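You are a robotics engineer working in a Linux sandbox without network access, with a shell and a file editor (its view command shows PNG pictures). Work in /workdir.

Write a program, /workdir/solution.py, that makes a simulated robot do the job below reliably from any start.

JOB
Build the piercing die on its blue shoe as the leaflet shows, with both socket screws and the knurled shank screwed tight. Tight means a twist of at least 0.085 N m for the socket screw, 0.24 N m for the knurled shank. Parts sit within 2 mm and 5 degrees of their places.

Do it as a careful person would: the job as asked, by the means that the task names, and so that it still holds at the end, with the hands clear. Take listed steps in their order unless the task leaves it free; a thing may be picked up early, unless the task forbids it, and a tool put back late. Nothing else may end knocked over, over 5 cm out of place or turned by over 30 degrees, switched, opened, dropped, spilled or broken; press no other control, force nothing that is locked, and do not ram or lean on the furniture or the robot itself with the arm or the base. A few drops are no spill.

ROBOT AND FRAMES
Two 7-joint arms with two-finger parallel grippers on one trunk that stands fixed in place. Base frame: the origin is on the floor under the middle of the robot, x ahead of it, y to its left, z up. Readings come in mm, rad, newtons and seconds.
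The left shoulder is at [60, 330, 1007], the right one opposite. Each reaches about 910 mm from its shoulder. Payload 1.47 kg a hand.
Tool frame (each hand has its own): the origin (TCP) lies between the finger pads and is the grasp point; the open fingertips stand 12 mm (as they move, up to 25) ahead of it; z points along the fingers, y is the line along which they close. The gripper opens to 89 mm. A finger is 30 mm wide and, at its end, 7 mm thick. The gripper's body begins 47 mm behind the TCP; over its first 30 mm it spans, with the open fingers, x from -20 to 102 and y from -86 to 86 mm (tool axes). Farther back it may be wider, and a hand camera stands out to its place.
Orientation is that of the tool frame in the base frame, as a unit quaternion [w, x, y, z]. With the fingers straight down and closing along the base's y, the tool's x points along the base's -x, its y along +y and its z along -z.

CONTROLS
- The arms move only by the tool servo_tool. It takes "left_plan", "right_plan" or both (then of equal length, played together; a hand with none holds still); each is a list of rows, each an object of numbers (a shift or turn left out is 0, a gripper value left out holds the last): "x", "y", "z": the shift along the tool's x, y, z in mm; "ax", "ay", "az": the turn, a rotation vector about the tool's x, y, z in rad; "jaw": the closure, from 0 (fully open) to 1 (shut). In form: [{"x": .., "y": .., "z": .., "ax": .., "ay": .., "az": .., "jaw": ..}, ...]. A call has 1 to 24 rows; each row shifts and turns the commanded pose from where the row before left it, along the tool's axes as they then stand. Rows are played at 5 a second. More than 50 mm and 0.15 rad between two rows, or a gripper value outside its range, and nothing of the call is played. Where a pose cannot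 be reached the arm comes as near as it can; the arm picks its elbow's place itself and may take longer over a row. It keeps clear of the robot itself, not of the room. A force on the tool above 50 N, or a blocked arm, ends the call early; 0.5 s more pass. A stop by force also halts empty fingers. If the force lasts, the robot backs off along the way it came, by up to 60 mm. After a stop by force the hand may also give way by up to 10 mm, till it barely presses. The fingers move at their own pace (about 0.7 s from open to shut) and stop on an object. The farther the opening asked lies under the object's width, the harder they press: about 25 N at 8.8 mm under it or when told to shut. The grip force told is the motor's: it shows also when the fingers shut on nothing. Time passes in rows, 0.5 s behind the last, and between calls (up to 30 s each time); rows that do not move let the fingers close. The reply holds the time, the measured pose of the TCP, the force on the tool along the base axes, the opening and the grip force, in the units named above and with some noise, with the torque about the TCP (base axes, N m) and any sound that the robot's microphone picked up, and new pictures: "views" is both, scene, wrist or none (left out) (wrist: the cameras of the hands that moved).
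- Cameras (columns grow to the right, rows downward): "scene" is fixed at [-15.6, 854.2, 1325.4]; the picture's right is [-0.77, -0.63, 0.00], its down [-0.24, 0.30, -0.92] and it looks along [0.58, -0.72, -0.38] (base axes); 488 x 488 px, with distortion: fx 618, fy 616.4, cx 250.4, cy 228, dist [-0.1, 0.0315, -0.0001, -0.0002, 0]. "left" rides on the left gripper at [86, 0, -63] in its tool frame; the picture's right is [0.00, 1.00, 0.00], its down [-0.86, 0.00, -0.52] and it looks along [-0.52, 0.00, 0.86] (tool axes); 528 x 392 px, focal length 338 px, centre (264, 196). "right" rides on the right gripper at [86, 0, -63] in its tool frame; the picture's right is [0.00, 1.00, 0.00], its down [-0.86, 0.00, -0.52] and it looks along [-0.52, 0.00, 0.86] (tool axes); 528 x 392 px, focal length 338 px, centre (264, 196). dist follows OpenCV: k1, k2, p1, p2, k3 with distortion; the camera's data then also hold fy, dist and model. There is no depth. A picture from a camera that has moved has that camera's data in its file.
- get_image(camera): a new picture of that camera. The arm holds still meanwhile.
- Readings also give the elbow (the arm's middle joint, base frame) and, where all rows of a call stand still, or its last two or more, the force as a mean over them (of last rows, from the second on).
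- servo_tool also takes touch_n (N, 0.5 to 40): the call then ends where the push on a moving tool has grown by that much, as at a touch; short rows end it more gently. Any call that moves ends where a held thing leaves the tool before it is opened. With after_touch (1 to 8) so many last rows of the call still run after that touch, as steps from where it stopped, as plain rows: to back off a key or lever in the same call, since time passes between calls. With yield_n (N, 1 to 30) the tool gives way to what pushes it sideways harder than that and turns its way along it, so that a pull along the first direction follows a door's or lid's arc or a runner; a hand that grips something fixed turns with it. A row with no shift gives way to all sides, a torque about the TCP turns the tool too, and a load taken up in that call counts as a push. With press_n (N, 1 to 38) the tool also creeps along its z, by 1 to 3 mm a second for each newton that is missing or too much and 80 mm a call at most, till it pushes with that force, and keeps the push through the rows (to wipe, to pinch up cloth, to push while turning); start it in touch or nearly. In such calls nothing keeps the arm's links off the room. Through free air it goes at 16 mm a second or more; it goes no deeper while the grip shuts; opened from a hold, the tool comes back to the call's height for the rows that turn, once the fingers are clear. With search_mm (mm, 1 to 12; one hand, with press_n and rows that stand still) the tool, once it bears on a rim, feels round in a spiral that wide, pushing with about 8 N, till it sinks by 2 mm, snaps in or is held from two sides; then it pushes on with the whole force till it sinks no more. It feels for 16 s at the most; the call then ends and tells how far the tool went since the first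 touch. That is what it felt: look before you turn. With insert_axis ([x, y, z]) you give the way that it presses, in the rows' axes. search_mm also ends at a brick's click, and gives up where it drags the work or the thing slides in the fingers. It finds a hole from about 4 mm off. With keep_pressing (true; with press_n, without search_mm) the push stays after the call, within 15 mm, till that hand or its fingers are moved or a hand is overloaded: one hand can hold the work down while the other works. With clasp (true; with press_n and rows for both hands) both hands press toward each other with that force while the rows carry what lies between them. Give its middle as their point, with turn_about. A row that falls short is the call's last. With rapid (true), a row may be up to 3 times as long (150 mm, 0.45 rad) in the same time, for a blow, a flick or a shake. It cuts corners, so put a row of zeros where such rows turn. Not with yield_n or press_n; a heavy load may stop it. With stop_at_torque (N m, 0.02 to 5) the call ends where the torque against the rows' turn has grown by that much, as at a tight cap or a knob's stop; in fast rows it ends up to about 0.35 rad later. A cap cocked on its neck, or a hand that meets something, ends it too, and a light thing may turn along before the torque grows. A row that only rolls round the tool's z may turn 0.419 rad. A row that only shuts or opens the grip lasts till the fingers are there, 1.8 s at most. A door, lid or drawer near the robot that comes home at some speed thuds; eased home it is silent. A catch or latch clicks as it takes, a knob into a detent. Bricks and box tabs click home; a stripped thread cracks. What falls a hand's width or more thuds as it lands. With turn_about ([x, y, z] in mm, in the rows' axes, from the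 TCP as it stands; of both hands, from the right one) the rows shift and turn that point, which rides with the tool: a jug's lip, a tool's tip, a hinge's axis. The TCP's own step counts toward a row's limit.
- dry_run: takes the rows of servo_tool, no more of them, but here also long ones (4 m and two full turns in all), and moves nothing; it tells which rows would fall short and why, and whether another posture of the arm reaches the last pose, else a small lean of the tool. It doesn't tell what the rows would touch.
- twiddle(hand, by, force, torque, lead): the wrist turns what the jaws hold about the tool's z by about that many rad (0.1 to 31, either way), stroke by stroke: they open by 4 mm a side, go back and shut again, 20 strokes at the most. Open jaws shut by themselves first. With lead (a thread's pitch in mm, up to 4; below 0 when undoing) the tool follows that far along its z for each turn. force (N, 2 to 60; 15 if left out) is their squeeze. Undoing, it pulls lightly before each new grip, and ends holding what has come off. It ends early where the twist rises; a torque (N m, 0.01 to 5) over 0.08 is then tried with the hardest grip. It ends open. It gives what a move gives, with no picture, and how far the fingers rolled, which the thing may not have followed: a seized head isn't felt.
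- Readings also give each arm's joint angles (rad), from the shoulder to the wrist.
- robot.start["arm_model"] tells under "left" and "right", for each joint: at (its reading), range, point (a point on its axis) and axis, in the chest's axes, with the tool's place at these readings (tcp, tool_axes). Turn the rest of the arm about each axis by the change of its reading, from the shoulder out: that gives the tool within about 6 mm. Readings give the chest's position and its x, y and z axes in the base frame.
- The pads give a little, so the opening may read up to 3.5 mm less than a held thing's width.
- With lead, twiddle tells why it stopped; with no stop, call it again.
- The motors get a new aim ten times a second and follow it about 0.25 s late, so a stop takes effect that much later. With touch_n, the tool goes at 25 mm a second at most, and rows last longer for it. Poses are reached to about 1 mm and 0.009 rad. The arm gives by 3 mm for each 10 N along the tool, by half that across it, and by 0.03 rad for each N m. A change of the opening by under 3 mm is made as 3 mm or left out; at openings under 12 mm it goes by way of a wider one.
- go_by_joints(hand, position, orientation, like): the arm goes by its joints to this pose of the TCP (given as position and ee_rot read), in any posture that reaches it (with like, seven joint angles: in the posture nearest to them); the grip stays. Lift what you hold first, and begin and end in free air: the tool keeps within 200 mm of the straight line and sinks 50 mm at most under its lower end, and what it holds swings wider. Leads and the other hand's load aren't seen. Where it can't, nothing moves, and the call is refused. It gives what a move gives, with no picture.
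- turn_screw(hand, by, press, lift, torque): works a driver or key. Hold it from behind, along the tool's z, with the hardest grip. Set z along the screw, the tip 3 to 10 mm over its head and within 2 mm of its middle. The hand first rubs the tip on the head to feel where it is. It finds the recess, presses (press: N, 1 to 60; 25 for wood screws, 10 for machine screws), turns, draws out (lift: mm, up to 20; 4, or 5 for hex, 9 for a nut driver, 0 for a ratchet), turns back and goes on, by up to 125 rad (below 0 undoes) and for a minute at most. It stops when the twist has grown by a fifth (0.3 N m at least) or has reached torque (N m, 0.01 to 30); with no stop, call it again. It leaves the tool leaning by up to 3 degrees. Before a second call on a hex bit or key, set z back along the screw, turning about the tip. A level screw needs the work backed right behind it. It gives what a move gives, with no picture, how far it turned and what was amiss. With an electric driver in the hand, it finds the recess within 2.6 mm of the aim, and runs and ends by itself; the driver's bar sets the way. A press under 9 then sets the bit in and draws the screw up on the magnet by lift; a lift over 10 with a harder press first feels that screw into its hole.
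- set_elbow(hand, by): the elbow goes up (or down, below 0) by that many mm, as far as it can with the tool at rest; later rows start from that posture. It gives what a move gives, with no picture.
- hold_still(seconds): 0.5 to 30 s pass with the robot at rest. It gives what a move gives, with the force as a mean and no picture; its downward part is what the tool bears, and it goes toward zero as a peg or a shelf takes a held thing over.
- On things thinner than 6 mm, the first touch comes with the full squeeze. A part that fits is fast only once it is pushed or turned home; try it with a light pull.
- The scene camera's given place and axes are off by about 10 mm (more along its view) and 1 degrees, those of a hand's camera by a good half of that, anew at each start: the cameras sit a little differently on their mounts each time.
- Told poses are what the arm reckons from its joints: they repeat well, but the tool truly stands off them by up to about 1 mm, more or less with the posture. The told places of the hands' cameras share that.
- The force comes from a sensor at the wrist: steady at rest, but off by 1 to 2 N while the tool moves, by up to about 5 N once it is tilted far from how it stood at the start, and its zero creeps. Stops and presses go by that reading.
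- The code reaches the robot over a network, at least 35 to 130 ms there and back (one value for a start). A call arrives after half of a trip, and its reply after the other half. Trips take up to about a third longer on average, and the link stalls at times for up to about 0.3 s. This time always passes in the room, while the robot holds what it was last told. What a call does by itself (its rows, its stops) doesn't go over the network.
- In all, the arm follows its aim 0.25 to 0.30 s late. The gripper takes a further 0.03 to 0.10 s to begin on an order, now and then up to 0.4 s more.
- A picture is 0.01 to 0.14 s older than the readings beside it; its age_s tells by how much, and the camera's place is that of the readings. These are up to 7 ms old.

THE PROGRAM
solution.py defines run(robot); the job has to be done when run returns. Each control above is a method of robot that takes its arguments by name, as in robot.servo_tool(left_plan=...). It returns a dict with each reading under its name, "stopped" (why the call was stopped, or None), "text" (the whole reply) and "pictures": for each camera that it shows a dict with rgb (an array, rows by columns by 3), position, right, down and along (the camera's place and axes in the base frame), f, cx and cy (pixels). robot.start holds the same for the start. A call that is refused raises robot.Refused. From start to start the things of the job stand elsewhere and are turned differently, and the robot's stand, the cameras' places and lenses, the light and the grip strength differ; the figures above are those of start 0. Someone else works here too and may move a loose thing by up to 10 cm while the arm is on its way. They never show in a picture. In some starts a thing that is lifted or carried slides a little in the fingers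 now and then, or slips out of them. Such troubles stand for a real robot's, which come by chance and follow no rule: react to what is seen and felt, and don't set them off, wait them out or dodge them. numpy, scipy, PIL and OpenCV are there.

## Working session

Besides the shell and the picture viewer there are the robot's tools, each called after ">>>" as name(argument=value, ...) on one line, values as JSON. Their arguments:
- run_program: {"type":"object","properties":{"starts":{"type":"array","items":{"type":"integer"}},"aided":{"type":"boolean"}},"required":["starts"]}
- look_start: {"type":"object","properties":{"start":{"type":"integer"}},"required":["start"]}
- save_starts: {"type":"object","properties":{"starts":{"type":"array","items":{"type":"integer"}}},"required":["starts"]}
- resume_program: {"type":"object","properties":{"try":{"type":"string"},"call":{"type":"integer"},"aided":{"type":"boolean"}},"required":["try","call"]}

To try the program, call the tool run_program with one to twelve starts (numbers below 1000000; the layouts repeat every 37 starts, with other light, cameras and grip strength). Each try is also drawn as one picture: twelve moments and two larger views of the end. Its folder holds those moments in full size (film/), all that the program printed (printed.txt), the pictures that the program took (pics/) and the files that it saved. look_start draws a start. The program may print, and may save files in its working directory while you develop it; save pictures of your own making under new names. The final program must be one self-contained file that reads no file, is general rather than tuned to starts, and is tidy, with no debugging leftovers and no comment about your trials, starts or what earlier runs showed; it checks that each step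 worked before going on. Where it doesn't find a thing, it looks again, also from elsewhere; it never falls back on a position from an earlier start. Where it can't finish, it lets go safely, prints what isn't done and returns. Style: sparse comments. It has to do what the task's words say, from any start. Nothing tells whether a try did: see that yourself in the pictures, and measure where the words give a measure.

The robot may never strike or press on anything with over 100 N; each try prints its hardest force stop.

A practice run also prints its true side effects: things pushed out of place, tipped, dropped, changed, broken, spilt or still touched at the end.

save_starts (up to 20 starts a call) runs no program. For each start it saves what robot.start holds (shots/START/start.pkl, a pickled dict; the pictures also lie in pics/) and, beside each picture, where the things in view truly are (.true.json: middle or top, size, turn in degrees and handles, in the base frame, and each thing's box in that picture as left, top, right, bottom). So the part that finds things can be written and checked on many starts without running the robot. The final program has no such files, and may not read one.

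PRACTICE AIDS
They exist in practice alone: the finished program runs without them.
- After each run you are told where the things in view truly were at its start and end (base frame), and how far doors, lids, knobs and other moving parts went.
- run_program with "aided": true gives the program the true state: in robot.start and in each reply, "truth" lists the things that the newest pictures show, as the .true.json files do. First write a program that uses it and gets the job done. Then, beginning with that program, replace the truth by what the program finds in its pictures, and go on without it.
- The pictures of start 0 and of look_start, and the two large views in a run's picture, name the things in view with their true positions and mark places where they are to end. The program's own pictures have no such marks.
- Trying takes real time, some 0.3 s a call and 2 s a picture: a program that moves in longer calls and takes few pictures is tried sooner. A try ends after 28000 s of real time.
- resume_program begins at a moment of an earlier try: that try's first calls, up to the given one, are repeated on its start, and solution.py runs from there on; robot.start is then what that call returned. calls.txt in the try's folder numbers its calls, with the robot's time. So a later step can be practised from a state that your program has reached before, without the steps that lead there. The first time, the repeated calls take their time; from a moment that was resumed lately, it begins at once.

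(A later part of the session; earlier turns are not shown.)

```bash
cd /workdir/dev; cat src/50_job.py
```

```text
# ---------------------------------------------------------------- taking and putting

class Grip:
    """How a kind of part is held: its width between the fingers; when it stands, how deep they go below its top
    and the tilts to choose from; when it lies, how far from its top they meet it."""

    def __init__(self, width, depth, tilts, lying=None):
        self.width, self.depth, self.tilts, self.lying = width, depth, tilts, lying


GRIPS = {
    "dowel": Grip(8, 21, (25, 32, 40), 6),
    "die block": Grip(48, 12.5, (10, 18, 25, 32)),
    "bush": Grip(16, 8, (8, 14, 20, 28), 2),
    "stripper": Grip(48, 10, (10, 18, 25, 32)),
    "screw": Grip(10, 10, (12, 20, 28, 35), 4),
    "pillar": Grip(18, 40, (25, 32, 40), 42),
    "spring": Grip(26.5, 26, (40, 32, 25), 18),
    "punch plate": Grip(46, 8.7, (26, 32)),
    "punch": Grip(14, 9, (12, 20, 28, 35), 3),
    "backing plate": Grip(46, 6.8, (20, 26, 14)),
    "shank": Grip(25, 26, (25, 32), 12),
    "rest": Grip(12, 7.5, (35, 45, 55, 25)),
}
# Parts held by a small head swivel under a firm push, so they are dabbed in: this far below their entry.
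DAB_DEPTHS = {"screw": 5, "punch": 10}


def grasp_from_top(shape, width, tilt, depth, cross=None):
    """The tool's pose in a part's frame: the axis leaves the fingertips `cross` off their middle,
    and they end `depth` below the top."""
    R, tip = pointing(0, tilt), fingertip(width)
    p = -R @ [-min(9.0, tilt / 2) if cross is None else cross, 0, tip]
    p[2] = shape.height - depth - (R @ [-12.5, 0, tip - 2.5])[2] + 2.5
    return p, R


def grasp_from_side(shape, width, tilt, beyond, below_top):
    """The tool's pose in a part's frame: the fingertips reach `beyond` the axis and meet it `below_top`."""
    R, tip = pointing(0, tilt), fingertip(width)
    p = np.array([beyond - 2.5 - (R @ [12.5, 0, tip - 2.5])[0], 0, 0])
    heights = np.arange(-60, 40, 0.25)
    axis = (heights[:, None] * UP - p) @ R
    p[2] = shape.height - below_top - heights[(abs(axis[:, 0]) < 15) & (axis[:, 2] < tip) & (axis[:, 2] > -15)].mean()
    return p, R


def grasps(part):
    """Yields a cost, the tool's pose in the part's frame, and the part turned in each way that looks the same."""
    grip = GRIPS[part.kind]
    if not part.lying:
        turned = [part.moved(R=part.R @ spin(k)) for k in range(0, 360, 180 if part.shape.slabs else 15)]
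        aside = [0, part.shape.slabs[-1][4] if part.shape.slabs else 0, 0]
        for (k, tilt), (cost, share) in product(enumerate(grip.tilts), ((0, 1), (9, 0.65))):
            p, R = grasp_from_top(part.shape, grip.width, tilt, share * grip.depth)
            yield 0.7 * k + cost, (p + aside, R), turned
        return
    ends = [part, part.flipped()] if part.kind in REVERSIBLE else [part]
    ends = [end.moved(R=aligned(end.axis, -UP)) for end in ends]
    for tilt in (36, 30, 55, 62, 45, 75, 90):
        for cost, beyond, below_top in ((0, 4, grip.lying), (1, -0.9, grip.lying), (9, -0.9, 1.5 * grip.lying + 3)):
            p, R = grasp_from_side(part.shape, grip.width, tilt, min(grip.width / 2 + beyond, 12), below_top)
            for roll in (0, 180):
                yield cost, (p, R @ spin(roll)), ends


def tip_pose(point, R):
    """The pose at which the lower corner of the shut fingertips rests on a point."""
    return point + UP * 2.5 - R @ [-12.5, 0, fingertip(0) - 2.5], R


def spiral(k, heading):
    """The k-th of a series of level shifts that fill a growing disc evenly; the first goes against the heading."""
    return spin(heading + 42.5 + 137.5 * k) @ [0.8 * math.sqrt(k), 0, 0]


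def footholds(part):
    """Yields ways to set the fingertips on top of a part: a cost, the tool's pose and the opening."""
    shape, spots, tilts = part.shape, [(0, part.top)], (8, 18, 28, 38, 50)
    if shape.slabs:
        length, width, _, top, _ = shape.slabs[0]
        spots = [(6 * math.hypot(u, v), part.at(u * length, v * width, top))
                 for u, v in product((0, -0.2, 0.2, -0.4, 0.4), (0, -0.25, 0.25))]
    elif part.lying:
        radius, z0, z1 = shape.body
        spots, crest = [], radius * unit(UP - part.axis[2] * part.axis)
        for u in (0, -0.3, 0.3):
            centre = part.at(0, 0, z0 + (0.5 + u) * (z1 - z0))
            spots.append((6 * abs(u) + 1, centre + crest))
            # Fingers that straddle the part keep it from rolling.
            for aside, tilt, roll in product((0, 180), tilts, (0, -0.2, 0.2, -0.38, 0.38)):
                p, R = tip_pose(0.75 * crest, pointing(bearing(part.axis) + aside, tilt))
                turn = rot(roll * part.axis)
                yield 6 * abs(u) + 4 * abs(roll), (centre + turn @ p, turn @ R), 1.3 * radius
    for (cost, spot), heading, tilt in product(spots, range(-120, 121, 15), tilts):
        askew = abs(wrap(heading - bearing(part.axis), 180)) * part.lying
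        if askew < 55:
            yield cost + askew / 20, tip_pose(spot, pointing(heading, tilt)), 0


class Place:
    """Where a part is to go. It may be turned by any of `turns`, first meets something `entry` above its place,
    and may be let go up to `drop` above it, so that the fingers keep off the surface at height `floor`."""

    def __init__(self, part, turns, floor, entry, drop):
        self.part, self.turns, self.floor, self.entry, self.drop = part, turns, floor, entry, drop


class Hands(Bench):
    def merit(self, arm, p, R, width, points):
        """Rates a pose by its room and its spare reach, also at the height of travel."""
        reach = min(arm.spare_reach(p, R), arm.spare_reach([p[0], p[1], max(p[2] + 30, self.z + 175)], R) + 4)
        wrist = arm.wrist(p, R)[1]
        if (reach < 3 or abs(arm.roll(p, R)) > 150 or p[2] - hand_hang(R, width) < self.z + 0.3
                or min(p[1] * arm.sign, wrist[1] * arm.sign) < -270 or wrist[2] < self.z + 62
                or any(distance(p, q) < 6 and np.linalg.norm(rotvec(R.T @ S)) < 0.09 for q, S in self.vain)):
            return min(reach, 0) - 20
        room = arm.clearance(p, R, width, points)
        if room < 0.8:
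            return max(room, -10) - 3
        return min(reach / 2, room - 0.5, 10) - abs(arm.roll(p, R)) / 120 + 1

    def seat(self, part):
        built = [self.shoe, *self.built]
        floor = float(Relief([other for other in built if other.shape.slabs], self.z).height(part.p))
        entry = float(Relief(built, self.z).height(np.vstack([part.cloud(), part.p])).max() - part.p[2])
        return Place(part, range(0, 360, 180 if part.shape.slabs else 15), floor, entry, max(entry - 5, 1))

    def free_places(self, part):
        """Places on the bare bench at which a part can be taken anew."""
        relief = Relief(self.things(part), self.z)
        points = np.array([[x, y, self.z] for x in range(560, 780, 20) for y in range(-540, 460, 20)], float)
        for arm in self.arms:
            cost = (np.linalg.norm(points - part.p, axis=1) + np.linalg.norm(points - arm.shoulder, axis=1)) / 15
            p = points[np.argmax(np.minimum(relief.room(points), 70 + part.shape.radius) - cost)]
            clouds = {k: Part(part.kind, p, spin(k)).cloud() for k in range(0, 360, 15)}
            turns = [k for k, cloud in clouds.items() if relief.room(cloud).min() > 8 and cloud[:, 0].min() > 500]
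            if turns and (part.kind not in ("screw", "shank") or not part.lying):
                yield Place(Part(part.kind, p), turns, self.z, 0, 12)
            for aside in () if part.shape.slabs else (-35, 0, 35):
                axis = spin(arm.radial(p) + aside) @ [-1, 0, 0]
                lying = Part(part.kind, p - axis * part.shape.height / 2, aligned(axis, -UP))
                yield Place(lying.settled(self.z), (0,), self.z, 0, 10)

    def taking(self, arm, part, grasp, turned, points):
        width = GRIPS[part.kind].width + 6
        ways = [0, 40 * part.axis] if part.lean > 5 and not part.lying else [0]
        return max(((min(self.merit(arm, one.at(*grasp[0]) + way, one.R @ grasp[1], width, points) for way in ways), one)
                    for one in turned), key=lambda option: option[0])

    def ease(self, part, points, arms=None):
        """The merit of the best grasp of a part."""
        return max(self.taking(arm, part, grasp, turned, points)[0] - cost / 3
                   for arm in arms or self.arms for cost, grasp, turned in grasps(part))

    def putting(self, arm, held, place, points):
        """The merit and the tool's pose for putting a held part in its place, and how early it has to be let go."""
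        width, options = GRIPS[held.kind].width + 7, []
        for k in place.turns:
            R = spin(k) @ place.part.R @ held.R.T
            p = place.part.p - R @ held.p
            early = max(0.0, place.floor + 1.1 + hand_hang(R, width - 7) - p[2])
            merit = -30
            if early <= place.drop + 2.5 * bool(arm.held):
                merit = self.merit(arm, p + UP * early, R, width, points)
            if arm.held and np.linalg.norm(rotvec(arm.R.T @ R)) < 0.13:
                merit += 1.5
            options.append((merit - early / 8, p, R, early))
        return max(options, key=lambda option: option[0])

    def plan(self, part, places):
        """The best way to take a part and put it in one of the places: arm, grasp, turned part and place."""
        points = self.cloud(part)
        best = (-np.inf, None)
        for cost, grasp, turned in grasps(part):
            held = Part(part.kind, -grasp[1].T @ grasp[0], grasp[1].T)
            for arm in self.arms if best[0] < 22 - cost else ():
                take, one = self.taking(arm, part, grasp, turned, points)
                for place in places if take > 0 else ():
                    put = self.putting(arm, held, place, points)[0]
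                    merit = min(take, put) + 0.1 * (take + put) - cost + 0.3 * (not arm.parked)
                    merit += 8 * (place.part.lean < 1)
                    if put > -1 and merit > best[0] and arm.natural(one.at(*grasp[0]), one.R @ grasp[1]) is not None:
                        best = (merit, (arm, grasp, one, place), cost, round(take, 1), round(put, 1))
        log("plan", part.kind, *([best[1][0].side, round(math.degrees(math.acos(-best[1][1][1][2, 2]))), round(heading_of(best[1][2].R @ best[1][1][1])), *best[2:]] if best[1] else ["none"]))
        return best[1]

    def take(self, arm, part, grasp, turned, sure=False):
        """Looks at a part from close by and picks it up. Returns whether that worked."""
        grip, points = GRIPS[part.kind], self.cloud(part)
        clear, way_up = (grip.width + 4, UP) if part.lying else (grip.depth, part.axis)
        planned = p, R = turned.at(*grasp[0]), turned.R @ grasp[1]
        above, wide = p + way_up * (clear + (40 if part.shape.slabs else 22)), max(grip.width + 22, 34)
        self.travel(arm, above, R, wide if arm.clearance(above, R, wide, points) > 2 else grip.width + 6, look=True)
        view, seen = arm.view(), turned
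        sigma = FLAT if part.shape.slabs else [0.3, 0.3, 0, 0, 0, 0.01] if part.lying else UPRIGHT
        for reaches in ((9, 6, 4), (3, 2, 1.5, 1.5))[part.lying:]:
            seen = fit(seen, [view], sigma, reaches, self.things(part))
        log("seen", part.kind, seen.p - turned.p, round(wrap(seen.yaw - turned.yaw), 2), "score", round(seen.score, 2), view, seen)
        if seen.score < (0.15 if part.lying else 0.35):
            if not sure:
                return False
            seen = turned
        p, R = seen.at(*grasp[0]), seen.R @ grasp[1]
        slack = 12 if arm.clearance(p, R, grip.width + 12, points) > 3 else 6
        if arm.approach(p + way_up * (clear + 3), R, np.zeros(3), grip.width + slack, tolerance=slack / 8):
            arm.follow(([*(arm.p - way_up * (clear + 3))[:2], p[2]], arm.R), step=8, touch_n=7)
        if arm.p[2] < p[2] + 2:
            arm.go(0, {}, free=False)
            log("shut", arm.width, arm.read("grasp_force"), arm.read("ft_force"), arm.pose()[0] - p)
            if abs(arm.width - grip.width) < 2.5:
                arm.hold(seen)
                arm.held.p[1], arm.held.R = -(grasp[1].T @ grasp[0])[1], grasp[1].T
                self.forget(part)
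                arm.go((arm.p + way_up * 24, arm.R), step=8, settle=0)
                return True
            arm.let_go(max(arm.width + 6, grip.width + slack))
        log("vain", arm.pose()[0] - p)
        self.vain.append(planned)
        return False

    def escapes(self, part):
        """Shifts that take a part past its neighbours to where it is easier to grasp, the best first."""
        relief, points, cloud = Relief(self.things(part), self.z), self.cloud(part), part.cloud()
        options = []
        for turn in range(0, 360, 30):
            shifts = np.arange(0, 170, 10)[:, None] * spin(turn + (bearing(part.axis) if part.lying else part.yaw))[:, 0]
            clouds = cloud + shifts[:, None]
            room = relief.room(clouds)
            bumps = ((relief.height(clouds) > cloud[:, 2] + 3) & (room < -2)).sum(1)
            for n in (2, 4, 6, 9, 12, 16):
                x = clouds[n, :, 0]
                if (bumps[:n + 1].max() > bumps[0] + 2 or x.min() < min(500, cloud[:, 0].min())
                        or x.max() > max(915, cloud[:, 0].max())):
                    break
                there = part.moved(part.p + shifts[n])
                ease = self.ease(there.settled(self.z) if room[n].min() > 0 else there, points)
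                far = min(distance(there.middle[:2], arm.shoulder[:2]) for arm in self.arms)
                cost = max(far - 680, 0) / 2 + n + 12 * (part.lying and turn % 180 > 0)
                options.append((10 * np.clip(ease, 0, 6) + min(room[n].min(), 45) - cost, shifts[n]))
        return [shift for _, shift in sorted(options, key=lambda option: -option[0])]

    def slider(self, part, shifts):
        """The first of the shifts for which a hand has room, with the arm, its first pose and its opening."""
        points, sink = self.cloud(part), UP * (part.middle - part.settled(self.z).middle)
        starts = [(cost, self.merit(arm, *pose, opening, points), arm, pose, opening)
                  for arm in self.arms for cost, pose, opening in footholds(part)]
        starts = [start[2:] for start in sorted(starts, key=lambda start: start[0] - start[1]) if start[1] > 0]
        for shift in shifts:
            rolls = part.lying and abs(unit(shift) @ unit(level(part.axis))) < 0.95
            for arm, (p, R), opening in [start for start in starts if start[-1] or not rolls][:60]:
                if all(self.merit(arm, p + k * shift - sink * (k == 1), R, opening, points) > 0
                       for k in (0.2, 0.4, 0.6, 0.8, 1)):
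                    return shift, arm, p, R, opening
        raise Trouble(f"there is no room to take the {part.kind}")

    def slide(self, part, shifts=None):
        """Drags a part under the fingertips out of a spot where it cannot be grasped. Returns where to look for it."""
        shift, arm, p, R, opening = self.slider(part, shifts or self.escapes(part))
        log("slide", part.kind, arm.side, shift, opening, round(heading_of(R)), round(math.degrees(math.acos(-R[2, 2]))))
        self.travel(arm, p + UP * 25, R, opening)
        zero = arm.read("ft_force")[2]
        if not arm.follow((p - UP * 8, R), step=4, touch_n=4, free=False) and arm.p[2] < p[2] + 8:
            arm.press(10 + zero, {}, {}, (arm.p + shift, arm.R), {}, step=8)
        log("slid", arm.pose()[0] - p, arm.read("ft_force"), zero)
        self.vain.append((p, R))
        arm.rise(30, step=10)
        return part.middle + level(arm.p - p)

    def check_hold(self, arm, view):
        """Corrects the held part's pose for any sliding in the fingers."""
        p, R = arm.pose()
        axes = aligned(UP, np.cross(UP, R[:, 1]))
        load, pivot = arm.load(), p + R @ [-5, 0, 17]
        tips, poses = load.kind != "bush", []
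        for angle in (0, -0.12, 0.12, -0.25, 0.25, -0.4, 0.4)[:7 if tips else 1]:
            turn = rot(angle * axes[:, 1])
            seen = load.moved(pivot + turn @ (load.p - pivot), turn @ load.R)
            for slide, reaches in ((5, (9, 6, 4, 3)), (1, (2, 1.5, 1.5))):
                seen = fit(seen, [view], [0.3 * tips, 0, slide, 0, 0.04 * tips, 0], reaches, axes=axes, pivot=pivot)
            poses.append((seen.score - 0.1 * bool(angle), seen))
            if poses[0][0] > 0.48:
                break
        seen = max(poses, key=lambda pose: pose[0])[1]
        log("inhand", axes.T @ (seen.p - load.p), np.degrees(rotvec(axes.T @ seen.R @ load.R.T @ axes))[1], round(seen.score, 2), view, seen)
        if seen.score > 0.4:
            arm.hold(seen)

    def check_die(self, arm, view):
        """Moves the die to where this hand's camera sees it. Returns whether it is seen."""
        hidden = self.loose + ([arm.load()] if arm.held else [])
        for reaches in ((5, 3, 2, 1.5, 1.5), (16, 12, 8, 5, 3, 2, 1.5)):
            shoe = fit(self.shoe, [view], [2, 2, 0.3, 0, 0, 0.01], reaches, hidden, riders=self.built)
            log("die", shoe.p - self.shoe.p, round(shoe.yaw - self.shoe.yaw, 2), "score", round(shoe.score, 2), view, shoe)
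            if shoe.score > (0.4 if distance(shoe.p, self.shoe.p) < 1.2 else 0.55):
                self.shift(self.shoe, shoe)
                return True
        return False

    def set_down(self, arm, place):
        """Puts the held part on the bare bench."""
        _, p, R, early = self.putting(arm, arm.held, place, self.cloud())
        self.travel(arm, p + UP * (early + 20), R)
        arm.follow((p + UP * (early or -3), R), step=5, touch_n=5, free=False)
        arm.dropped = arm.load()
        arm.let_go(arm.width + 12)
        arm.rise(40, step=15)

    def unload(self, arm):
        if arm.held:
            points, places = self.cloud(), list(self.free_places(arm.load()))
            if not places:
                raise Trouble(f"there is no room to put the {arm.held.kind} down")
            self.set_down(arm, max(places, key=lambda place: self.putting(arm, arm.held, place, points)[0]))

    def hover(self, arm, place):
        """Carries the held part over its seat, and looks at both. Returns whether the die was seen."""
        _, p, R, _ = self.putting(arm, arm.held, place, self.cloud())
        hides_die = arm.held.shape.radius > 90
        aside = -55 * np.sign(R[0, 1]) * level(R[:, 1]) * hides_die
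        self.travel(arm, p + aside + UP * (place.entry + 22), R, look=True)
        view = arm.view()
        self.check_hold(arm, view)
        return self.check_die(arm, view)

    def feel_in(self, arm, p, R):
        """Dabs the held part round the point p till its tip sinks in. Returns whether it did."""
        for k in range(18):
            if k:
                arm.rise(3, ([*(p + spiral(k, heading_of(R)))[:2], arm.p[2] + 3], R), step=3)
            done = arm.follow(([*arm.p[:2], p[2]], arm.R), step=0.8, touch_n=3.5, free=False, settle=0)
            log("dab", k, done, arm.load().p - self.aim.p, arm.read("ft_force"))
            if done:
                return True
        return False

    def insert(self, arm, place, proud):
        """Lowers the held part into its seat, where it may stay `proud`, and lets go.

        Returns how far it was left to drop.
        """
        seat = place.part
        for search in (4, 7):
            if not self.hover(arm, place):
                self.track(self.shoe, self.look_round(self.shoe.top))
                self.hover(arm, place)
            merit, p, R, early = self.putting(arm, arm.held, place, self.cloud())
            if merit < -5:
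                raise Trouble(f"the {seat.kind} is held badly")
            if distance(p[:2], arm.p[:2]) > 20:
                arm.go((p + UP * (place.entry + 18), R), step=20)
            arm.approach(p + UP * (place.entry + 3), R, arm.held.p)
            log("above", arm.load().p - seat.p, "entry", round(place.entry, 1), "early", round(early, 1), "merit", round(merit, 1))
            if seat.kind in DAB_DEPTHS and not self.feel_in(arm, p + UP * (place.entry - DAB_DEPTHS[seat.kind]), R):
                arm.rise(15, step=10)
                continue
            arm.follow(([*arm.p[:2], p[2] + (early if early > 1 else -3)], arm.R), step=6, touch_n=9, free=False)
            log("down", arm.load().p - seat.p, arm.read("ft_force"))
            allowed = seat.p[2] + min(max(early, proud) + 2.5, place.entry - 1)
            if arm.load().p[2] > allowed:
                arm.press(14, {}, {}, search_mm=search)
                log("search", arm.load().p - seat.p, arm.read("ft_force"))
            left = arm.load().p[2] - seat.p[2]
            if arm.load().p[2] <= allowed and distance(arm.load().p[:2], seat.p[:2]) < 9:
                arm.let_go(arm.width + 7)
                return left
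            arm.rise(place.entry + 8 - left, step=10)
        raise Trouble(f"the {seat.kind} does not go in")

    def reach_over(self, part):
        """Brings the shut fingertips of a hand that has room there over a part. Returns that arm."""
        points = self.cloud()
        options = [(arm, *tip_pose(part.top, pointing(heading, tilt)))
                   for arm, tilt, heading in product(self.arms, (12, 22, 32), range(-60, 61, 20))]
        arm, p, R = max(options, key=lambda option: self.merit(*option, 0, points))
        self.travel(arm, p + UP * 25, R, 0)
        return arm

    def press_home(self, arm, seat, above, wiggle):
        """Pushes a part down with the shut fingertips. Returns how far its top then stands proud."""
        p, R = tip_pose(seat.top, pointing(heading_of(arm.R), max(12.0, math.degrees(math.acos(-arm.R[2, 2])))))
        arm.go((np.array([*arm.p[:2], p[2] + above + 5]), arm.R), 0, (p + UP * (above + 5), R), {}, step=15)
        arm.follow((arm.p - UP * (above + 10), arm.R), step=4, touch_n=7, free=False)
        log("pressed", arm.pose()[0] - p, arm.read("ft_force"))
        if wiggle and arm.pose()[0][2] > p[2] + 1.2:
            arm.press(20, {}, {}, search_mm=wiggle)
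            log("wiggled", arm.pose()[0] - p, arm.read("ft_force"))
        return arm.pose()[0][2] - p[2]

    def straighten(self, arm, stuck, proud):
        """Pinches a part that is stuck askew from two sides, each time lifting it a little and letting it drop."""
        width = GRIPS[stuck.kind].width
        grasp = grasp_from_top(stuck.shape, width, 10, min(proud - 1, 6), -7)
        half = min(self.stroke_range(arm, stuck, grasp, self.cloud()), 45)
        arm.rise(12, width + 7, step=15, settle=0)
        for aside in (half, -half):
            p, R = self.stroke(arm, stuck, grasp, aside, aside)[0]
            self.move(arm, p + UP * 14, R)
            arm.follow((p, R), step=4, touch_n=7)
            arm.go(0, {}, (arm.p + UP * 1.5, arm.R), {}, free=False)
            log("pinched", arm.width, arm.pose()[0] - p, arm.read("ft_force"))
            gone = arm.width < width / 2
            arm.go(width + 7, {}, {}, (arm.p + UP * 10, arm.R), free=False, settle=0)
            if gone:
                return

    def drive_home(self, arm, seat, above):
        for k, wiggle in enumerate((0, 0, 0, 4, 0, 0, 0, 5, 0, 0, 5)):
            proud = self.press_home(arm, seat, above, wiggle or 2 * (seat.kind != "punch"))
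            if proud < 1.5:
                return
            if proud > 3:
                self.straighten(arm, seat.moved(seat.p + UP * proud + 0.7 * spiral(k, heading_of(arm.R))), proud)
            above = proud + 2
        arm.dropped = seat.moved(seat.p + UP * proud)
        raise Trouble(f"the {seat.kind} does not go home")

    def check_seated(self, arm, seat):
        """Backs away and looks whether a part stands in its seat."""
        arm.rise(max(seat.top[2] + 18 + hand_hang(arm.R, arm.width) - arm.p[2], 5), step=15, settle=0)
        arm.go(max(GRIPS[seat.kind].width + 22, 44), look=True)
        view = arm.view()
        seen = fit(seat, [view], [0.5, 0.5, 3, 0, 0, 0], (6, 4, 2.5, 1.5), self.things())
        log("sits", seen.p - seat.p, round(seen.score, 2), truth(seat.kind), view, seen)
        if not is_seated(seen, [view], self.mat):
            arm.dropped = seat.moved()
            raise Trouble(f"the {seat.kind} is not in its seat")

    @staticmethod
    def stroke(arm, part, grasp, first, last, step=7.5, lift=0.0):
        """Poses on an arc round a part, between two angles from the radial (degrees)."""
        angles = arm.radial(part.p) + np.linspace(first, last, int(abs(last - first) / step) + 2)
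        return [(part.p + spin(angle) @ grasp[0] + UP * lift, spin(angle) @ grasp[1]) for angle in angles]

    def stroke_range(self, arm, part, grasp, points):
        """How far to either side of the radial a hand can swing round a part, in degrees."""
        half = 0
        while half < 90 and all(arm.spare_reach(p + UP * 40, R) > 3
                                and arm.clearance(p, R, GRIPS[part.kind].width + 7, points) > 1
                                for p, R in self.stroke(arm, part, grasp, -half - 7.5, half + 7.5, 360)):
            half += 7.5
        return half

    def tighten(self, part, thread):
        """Screws a part down with the fingers until the torque stops two strokes in a row at their start."""
        width, points = GRIPS[part.kind].width, self.cloud(part)
        options = [(self.stroke_range(arm, part, grasp, points), arm, grasp) for arm in self.arms for grasp in
                   (grasp_from_top(part.shape, width, tilt, thread.depth, -0.6 * tilt) for tilt in thread.tilts)]
        half, arm, grasp = max(options, key=lambda option: option[0])
        log("strokes", arm.side, half, round(math.degrees(math.acos(-grasp[1][2, 2]))))
        if half < 15:
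            raise Trouble(f"there is no room to turn the {part.kind}")

        def arc(*angles, **options):
            return self.stroke(arm, part, grasp, *angles, **options)

        self.travel(arm, *arc(0, 0, lift=thread.depth + 26)[0], width + 24, look=True)
        self.check_die(arm, arm.view())
        arm.go(width + 8, *arc(0, half, lift=thread.depth + 16), settle=0)
        if not arm.follow(arc(half, half)[0], step=8, touch_n=7):
            raise Trouble(f"the fingers met something beside the {part.kind}")
        stops, slow = 0, part.turns > 0
        for _ in range(int(9 * 180 / half) + 4):
            # Weak fingers slide round a tight head before they reach the full torque.
            torque = thread.torque if part.turns < thread.turns + 1.2 else thread.least
            arm.follow(0, *arc(half, -half, 7.6 if slow else 15)[1:], free=False, settle=0, stop_at_torque=torque,
                       **({} if slow else {"rapid": True}))
            at = wrap(heading_of(arm.R) - arm.radial(part.p))
            log("stroke", arm.width, arm.read("ft_force"), round(half - at), round(part.turns, 1), torque, arm.stopped_by("torque grew"), truth(part.kind))
            if not arm.stopped_by("left the tool") and abs(arm.width - width) > 2.5:
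                arm.let_go(width + 8)
                raise Trouble(f"the {part.kind} is not between the fingers")
            stopped = arm.stopped_by("torque grew")
            stops = stops + 1 if stopped and slow and half - at < 40 else 0
            slow = slow or stopped
            part.turns += (half - at) / 360 * (not stops)
            if stops == 2:
                dev_torque(arm, arc, half, width, torque, part.kind)
                arm.let_go(width + 7)
                arm.rise(thread.depth + 15, step=15, settle=0)
                return
            arm.go(width + 7, {}, *arc(at, half, 20)[1:], rapid=True)
        raise Trouble(f"the {part.kind} does not get tight")
```

```bash
cd /workdir/dev; sed -n 58,85p src/20_vision.py; cat src/30_arm.py
```

```text
        eye = self.camera()[0]
        rays = points[:, None] + unit(eye - points)[:, None] * np.arange(1.5, 110, 2.0)[:, None]
        low, high = rays.min((0, 1)), rays.max((0, 1))
        if part is not None:
            seen &= ~part.contains(rays, -1.3).any(1)
        for other in others:
            cloud = other.cloud()
            if (cloud.max(0) > low).all() and (cloud.min(0) < high).all():
                seen &= ~other.contains(rays, -0.3 if other.shape.slabs else 1.0).any(1)
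        return seen

    def edge_offsets(self, pixels, normals, reach):
        """Offset along each normal to the strongest edge within reach, and that edge's strength."""
        t = np.arange(-reach - 1, reach + 1.01, 0.5)
        grid = pixels[:, None] + normals[:, None] * t[:, None]
        along = (normals[:, ::-1] * [1, -1])[:, None]
        profile = sum(cv2.remap(self.image, (grid + k * along).astype(np.float32), None, cv2.INTER_LINEAR,
                                borderMode=cv2.BORDER_REPLICATE) for k in (-0.7, 0, 0.7)) / 3
        slope = np.linalg.norm(profile[:, 2:] - profile[:, :-2], axis=2)
        t = t[2:-2]
        peak = (slope[:, 1:-1] >= slope[:, :-2]) & (slope[:, 1:-1] >= slope[:, 2:])
        k = np.argmax(slope[:, 1:-1] * peak * np.exp(-0.5 * (t / reach) ** 2), 1)
        i = np.arange(len(pixels))
        a, b, c = slope[i, k], slope[i, k + 1], slope[i, k + 2]
        return t[k] + np.clip(0.25 * (a - c) / np.minimum(a - 2 * b + c, -1e-6), -0.5, 0.5), b * peak[i, k]


def align(edges_at, views, sigma, reaches):


# ---------------------------------------------------------------- arms

OPEN = 88.8


def floats(values):
    return [float(v) for v in values]


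def heading_of(R):
    return bearing(np.cross(UP, R[:, 1]))


def hand_hang(R, width):
    """How far the hand hangs below the TCP; the fingertips' corners are rounded."""
    centres, halves = hand_boxes(width)
    lows = centres @ R[2] - halves @ abs(R[2])
    lows[:2] += 2.5 * (abs(R[2, 0]) + abs(R[2, 2]) - math.hypot(R[2, 0], R[2, 2]))
    return -lows.min()


class Chain:
    """An arm's joints. Foretells how the servo, which moves them as little as it can, will follow a path."""

    def __init__(self, start, side):
        model, chest = start["arm_model"][side], np.array(start["chest position"])
        self.zero, self.limits = np.array(model["at"]), np.array(model["range"])
        self.points, self.axes = chest + model["point"], unit(np.array(model["axis"]))
        self.tcp, self.R = chest + model["tcp"], rot(rotvec(np.transpose(model["tool_axes"])))

    def step(self, joints, p, R, wish=np.zeros(7)):
        """Joints that lie nearer to the pose and follow the wish where they are free to, and the miss so far."""
        turn, shift, points, axes = np.eye(3), np.zeros(3), [], []
        for point, axis, own in zip(self.points, self.axes, rot(self.axes * (joints - self.zero)[:, None])):
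            points.append(turn @ point + shift)
            axes.append(turn @ axis)
            turn = turn @ own
            shift = points[-1] - turn @ point
        tcp = turn @ self.tcp + shift
        jacobian = np.hstack([np.cross(axes, tcp - points) / 300, axes]).T
        miss = np.append((p - tcp) / 300, rotvec(R @ self.R.T @ turn.T))
        change = wish + jacobian.T @ np.linalg.solve(jacobian @ jacobian.T + 1e-4 * np.eye(6), miss - jacobian @ wish)
        return joints + change / max(1.0, 3 * abs(change).max()), np.linalg.norm(miss)

    def allows(self, joints, miss):
        return miss < 0.008 and (joints > self.limits[:, 0] + 0.1).all() and (joints < self.limits[:, 1] - 0.1).all()

    def track(self, joints, poses):
        """The joints at the end of a path, or None if it cannot be followed."""
        for (p0, R0), (p1, R1) in zip(poses, poses[1:]):
            turn = rotvec(R0.T @ R1)
            for t in np.linspace(0, 1, int(np.linalg.norm(p1 - p0) / 20 + np.linalg.norm(turn) / 0.1) + 2)[1:]:
                for _ in range(4):
                    joints, miss = self.step(joints, p0 + (p1 - p0) * t, R0 @ rot(turn * t))
                    if miss < 0.004:
                        break
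                if not self.allows(joints, miss):
                    return None
        return joints


class Arm:
    """Moves one arm by absolute poses. `p` and `R` follow the commanded pose, `held` is in the tool frame."""

    def __init__(self, robot, side):
        self.robot, self.side = robot, side
        self.sign = 1 if side == "left" else -1
        self.chain = Chain(robot.start, side)
        self.shoulder = self.chain.points[0]
        self.mount = np.zeros(6)
        self.reply = robot.start
        self.p, self.R = self.pose()
        self.readings = 1
        self.held = None
        self.held_width = 0.0
        self.dropped = None
        self.parked = False

    def read(self, name):
        return np.array(self.reply[f"{self.side}_{name}"], float)

    def pose(self):
        w, x, y, z = self.read("ee_rot")
        return self.read("position"), Rotation.from_quat([x, y, z, w]).as_matrix()

    @property
    def width(self):
        return float(self.read("width"))

    def load(self, pose=None):
        """The held part in the base frame."""
        p, R = pose or self.pose()
        return self.held.moved(p + R @ self.held.p, R @ self.held.R)

    def hold(self, part):
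        p, R = self.pose()
        self.held = part.moved(R.T @ (part.p - p), R.T @ part.R)
        self.held_width = self.width

    def stopped_by(self, words):
        return words in str(self.reply["stopped"])

    def check_grip(self):
        if self.held and (self.stopped_by("left the tool") or self.width < 0.6 * self.held_width):
            self.dropped, self.held = self.load(), None
            raise Trouble(f"the {self.dropped.kind} slipped out of the fingers")

    def radial(self, p):
        return bearing(np.subtract(p, self.shoulder))

    def roll(self, p, R):
        """How far the camera is turned away from the far side, in degrees."""
        return wrap(heading_of(R) - self.radial(p))

    def natural(self, p, R):
        """The joints at a pose with the elbow up and the wrist least twisted, or None if there are none."""
        joints = np.radians([-self.sign * self.radial(p), 25, 0, 105, 0, 45, self.sign * self.roll(p, R)])
        for k in range(36):
            joints, miss = self.chain.step(joints, p, R, joints * [0, 0, -0.3, 0, -0.3, 0, 0] * (k < 30))
        return joints if self.chain.allows(joints, miss) else None

    def can_follow(self, items, posture=None):
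        """Whether the arm will get along a path, and end near the posture if one is given."""
        poses = [(self.p, self.R)] + [item for item in items if isinstance(item, tuple)]
        joints = self.chain.track(self.read("joint angles"), poses)
        return joints is not None and (posture is None or abs(joints - posture)[[2, 4]].max() < 0.9)

    def within_reach(self, p, R, spare):
        """The point, drawn toward the shoulder as far as it takes."""
        p = np.array(p, float)
        for _ in range(80):
            if self.spare_reach(p, R) < spare:
                p[:2] += 5 * unit(self.shoulder - p)[:2]
        return p

    def wrist(self, p, R):
        """The tool's axis level with the wrist, and the wrist's place when the arm is stretched."""
        centre = p - 246.8 * R[:, 2]
        toward = self.shoulder - centre
        return centre, centre + 76 * unit(toward - (toward @ R[:, 2]) * R[:, 2])

    def spare_reach(self, p, R):
        return 648.8 - np.linalg.norm(self.shoulder - self.wrist(p, R)[1])

    def clearance(self, p, R, width, points):
        """Distance from the hand and the forearm to the nearest of the points that rise above the fingertips;
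        below zero where they overlap."""
        centres, halves = hand_boxes(width)
        points = points[points[:, 2] > p[2] - hand_hang(R, width) - 0.3]
        local = (points - p) @ R
        local = local[(abs(local[:, 0] - 25) < 115) & (abs(local[:, 1]) < 115) & (local[:, 2] < 50)]
        gap = 25.0
        if len(local):
            out = abs(local[:, None] - centres) - halves
            gap = (np.sqrt((np.maximum(out, 0) ** 2).sum(2)) + np.minimum(out.max(2), 0)).min()
        centre, wrist = self.wrist(p, R)
        tall = points[points[:, 2] > wrist[2] - 80]
        for a, b in ((centre, wrist), (wrist, self.shoulder)) if len(tall) else ():
            t = np.clip((tall - a) @ (b - a) / ((b - a) @ (b - a)), 0, 1)
            gap = min(gap, np.linalg.norm(tall - a - t[:, None] * (b - a), axis=1).min() - 52)
        return min(gap, 25.0)

    def hull(self, p, R, width):
        """Points on the hand, its wrist and its load."""
        centres, halves = hand_boxes(width)
        local = (centres[:, None] + np.vstack([CORNERS, CORNERS * [1, 0, 1]]) * halves[:, None]).reshape(-1, 3)
        points = [local @ R.T + p, circle(*(self.wrist(p, R)[1] - 50 * UP), 40, 30)[:, :3]]
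        return np.vstack(points + ([self.load((p, R)).cloud()] if self.held else []))

    def sweep(self, p, R):
        """Poses from the present one to the goal, turning the way that does not wind up the wrist."""
        first, last = (self.radial(q) for q in (self.p, p))
        start, end = first + self.roll(self.p, self.R), last + self.roll(p, R)
        lean = spin(-start) @ self.R
        turn = rotvec(lean.T @ spin(-end) @ R)
        n = math.ceil(max(np.linalg.norm(p - self.p) / (32 if self.held else 45),
                          (math.radians(abs(end - start)) + np.linalg.norm(turn)) / 0.135, 1))
        return [(self.p + (p - self.p) * t, spin(start + (end - start) * t) @ lean @ rot(turn * t))
                for t in np.linspace(0, 1, n + 1)]

    def rows_to(self, p, R, step, turn_step):
        turn = rotvec(self.R.T @ R)
        n = max(1, math.ceil(max(np.linalg.norm(p - self.p) / step, np.linalg.norm(turn) / turn_step)))
        rows = [dict(zip(("x", "y", "z", "ax", "ay", "az"),
                         floats([*((self.R @ rot(turn * i / n)).T @ (p - self.p) / n), *(turn / n)])))
                for i in range(n)]
        self.p, self.R = np.array(p, float), R
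        return rows

    def follow(self, *items, step=46.0, settle=1, look=False, free=True, **options):
        """Plays poses (p, R), openings (a number) and plain rows. Returns whether it got to the end."""
        rows = []
        for item in items:
            if isinstance(item, tuple):
                rows += self.rows_to(np.array(item[0], float), item[1], step, 0.4 if "rapid" in options else 0.14)
            else:
                rows.append(item if isinstance(item, dict) else {"jaw": float(np.clip(1 - item / OPEN, 0, 1))})
        rows += [{}] * settle
        self.parked = False
        for first in range(0, len(rows), 24):
            views = {"views": "wrist"} if look and first + 24 >= len(rows) else {}
            self.reply = self.robot.servo_tool(**{self.side + "_plan": rows[first:first + 24]}, **views, **options)
            short = self.reply["stopped"] or "out of reach" in self.reply["text"]
            if short or "press_n" in options:
                self.resync()
            self.check_grip()
            if short:
                return False
        if free and settle:
            self.readings = min(self.readings + 1, 6)
            p, R = self.pose()
            self.p = self.p + (p - self.p) / self.readings
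            self.R = self.R @ rot(rotvec(self.R.T @ R) / self.readings)
        return True

    def resync(self):
        self.p, self.R = self.pose()
        self.readings = 0

    def go(self, *items, **options):
        if not self.follow(*items, **options):
            raise Trouble(f"the {self.side} arm was stopped on its way")

    def rise(self, by, *items, **options):
        self.go((self.p + UP * by, self.R), *items, **options)

    def press(self, force, *items, **options):
        """Plays the items while the tool pushes straight down."""
        return self.follow(*items, press_n=float(np.clip(force, 1, 38)), insert_axis=floats(-self.R[2]), settle=0,
                           **options)

    def approach(self, p, R, point, *first, tolerance=0.45):
        """Goes to a pose and corrects until a point that rides with the tool (given in its frame) is there.

        Returns whether nothing was in the way.
        """
        if not self.follow(*first, (p, R), step=20, touch_n=12):
            return False
        for _ in range(3):
            now_p, now_R = self.pose()
            error = (p + R @ point - now_p - now_R @ point) * [1, 1, 0]
            if np.linalg.norm(error) < tolerance:
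                break
            self.go((self.p + 0.8 * error, self.R), free=False)
        return True

    def let_go(self, opening):
        self.held = None
        self.go(opening, {}, free=False)

    def view(self):
        picture = (self.reply.get("pictures") or {}).get(self.side)
        if picture is None:
            picture = self.robot.get_image(camera=self.side)["pictures"][self.side]
        return View(picture, self.read("position"), self.width, self.mount)

    def swing(self, p, R, posture):
        """Goes to a pose by the joints. Returns whether that could be done."""
        x, y, z, w = Rotation.from_matrix(R).as_quat()
        try:
            self.reply = self.robot.go_by_joints(hand=self.side, position=floats(p), orientation=floats([w, x, y, z]),
                                                 like=floats(posture))
        except self.robot.Refused as refusal:
            log("refused", refusal)
            return False
        self.parked = False
        self.resync()
        self.check_grip()
        return True
```

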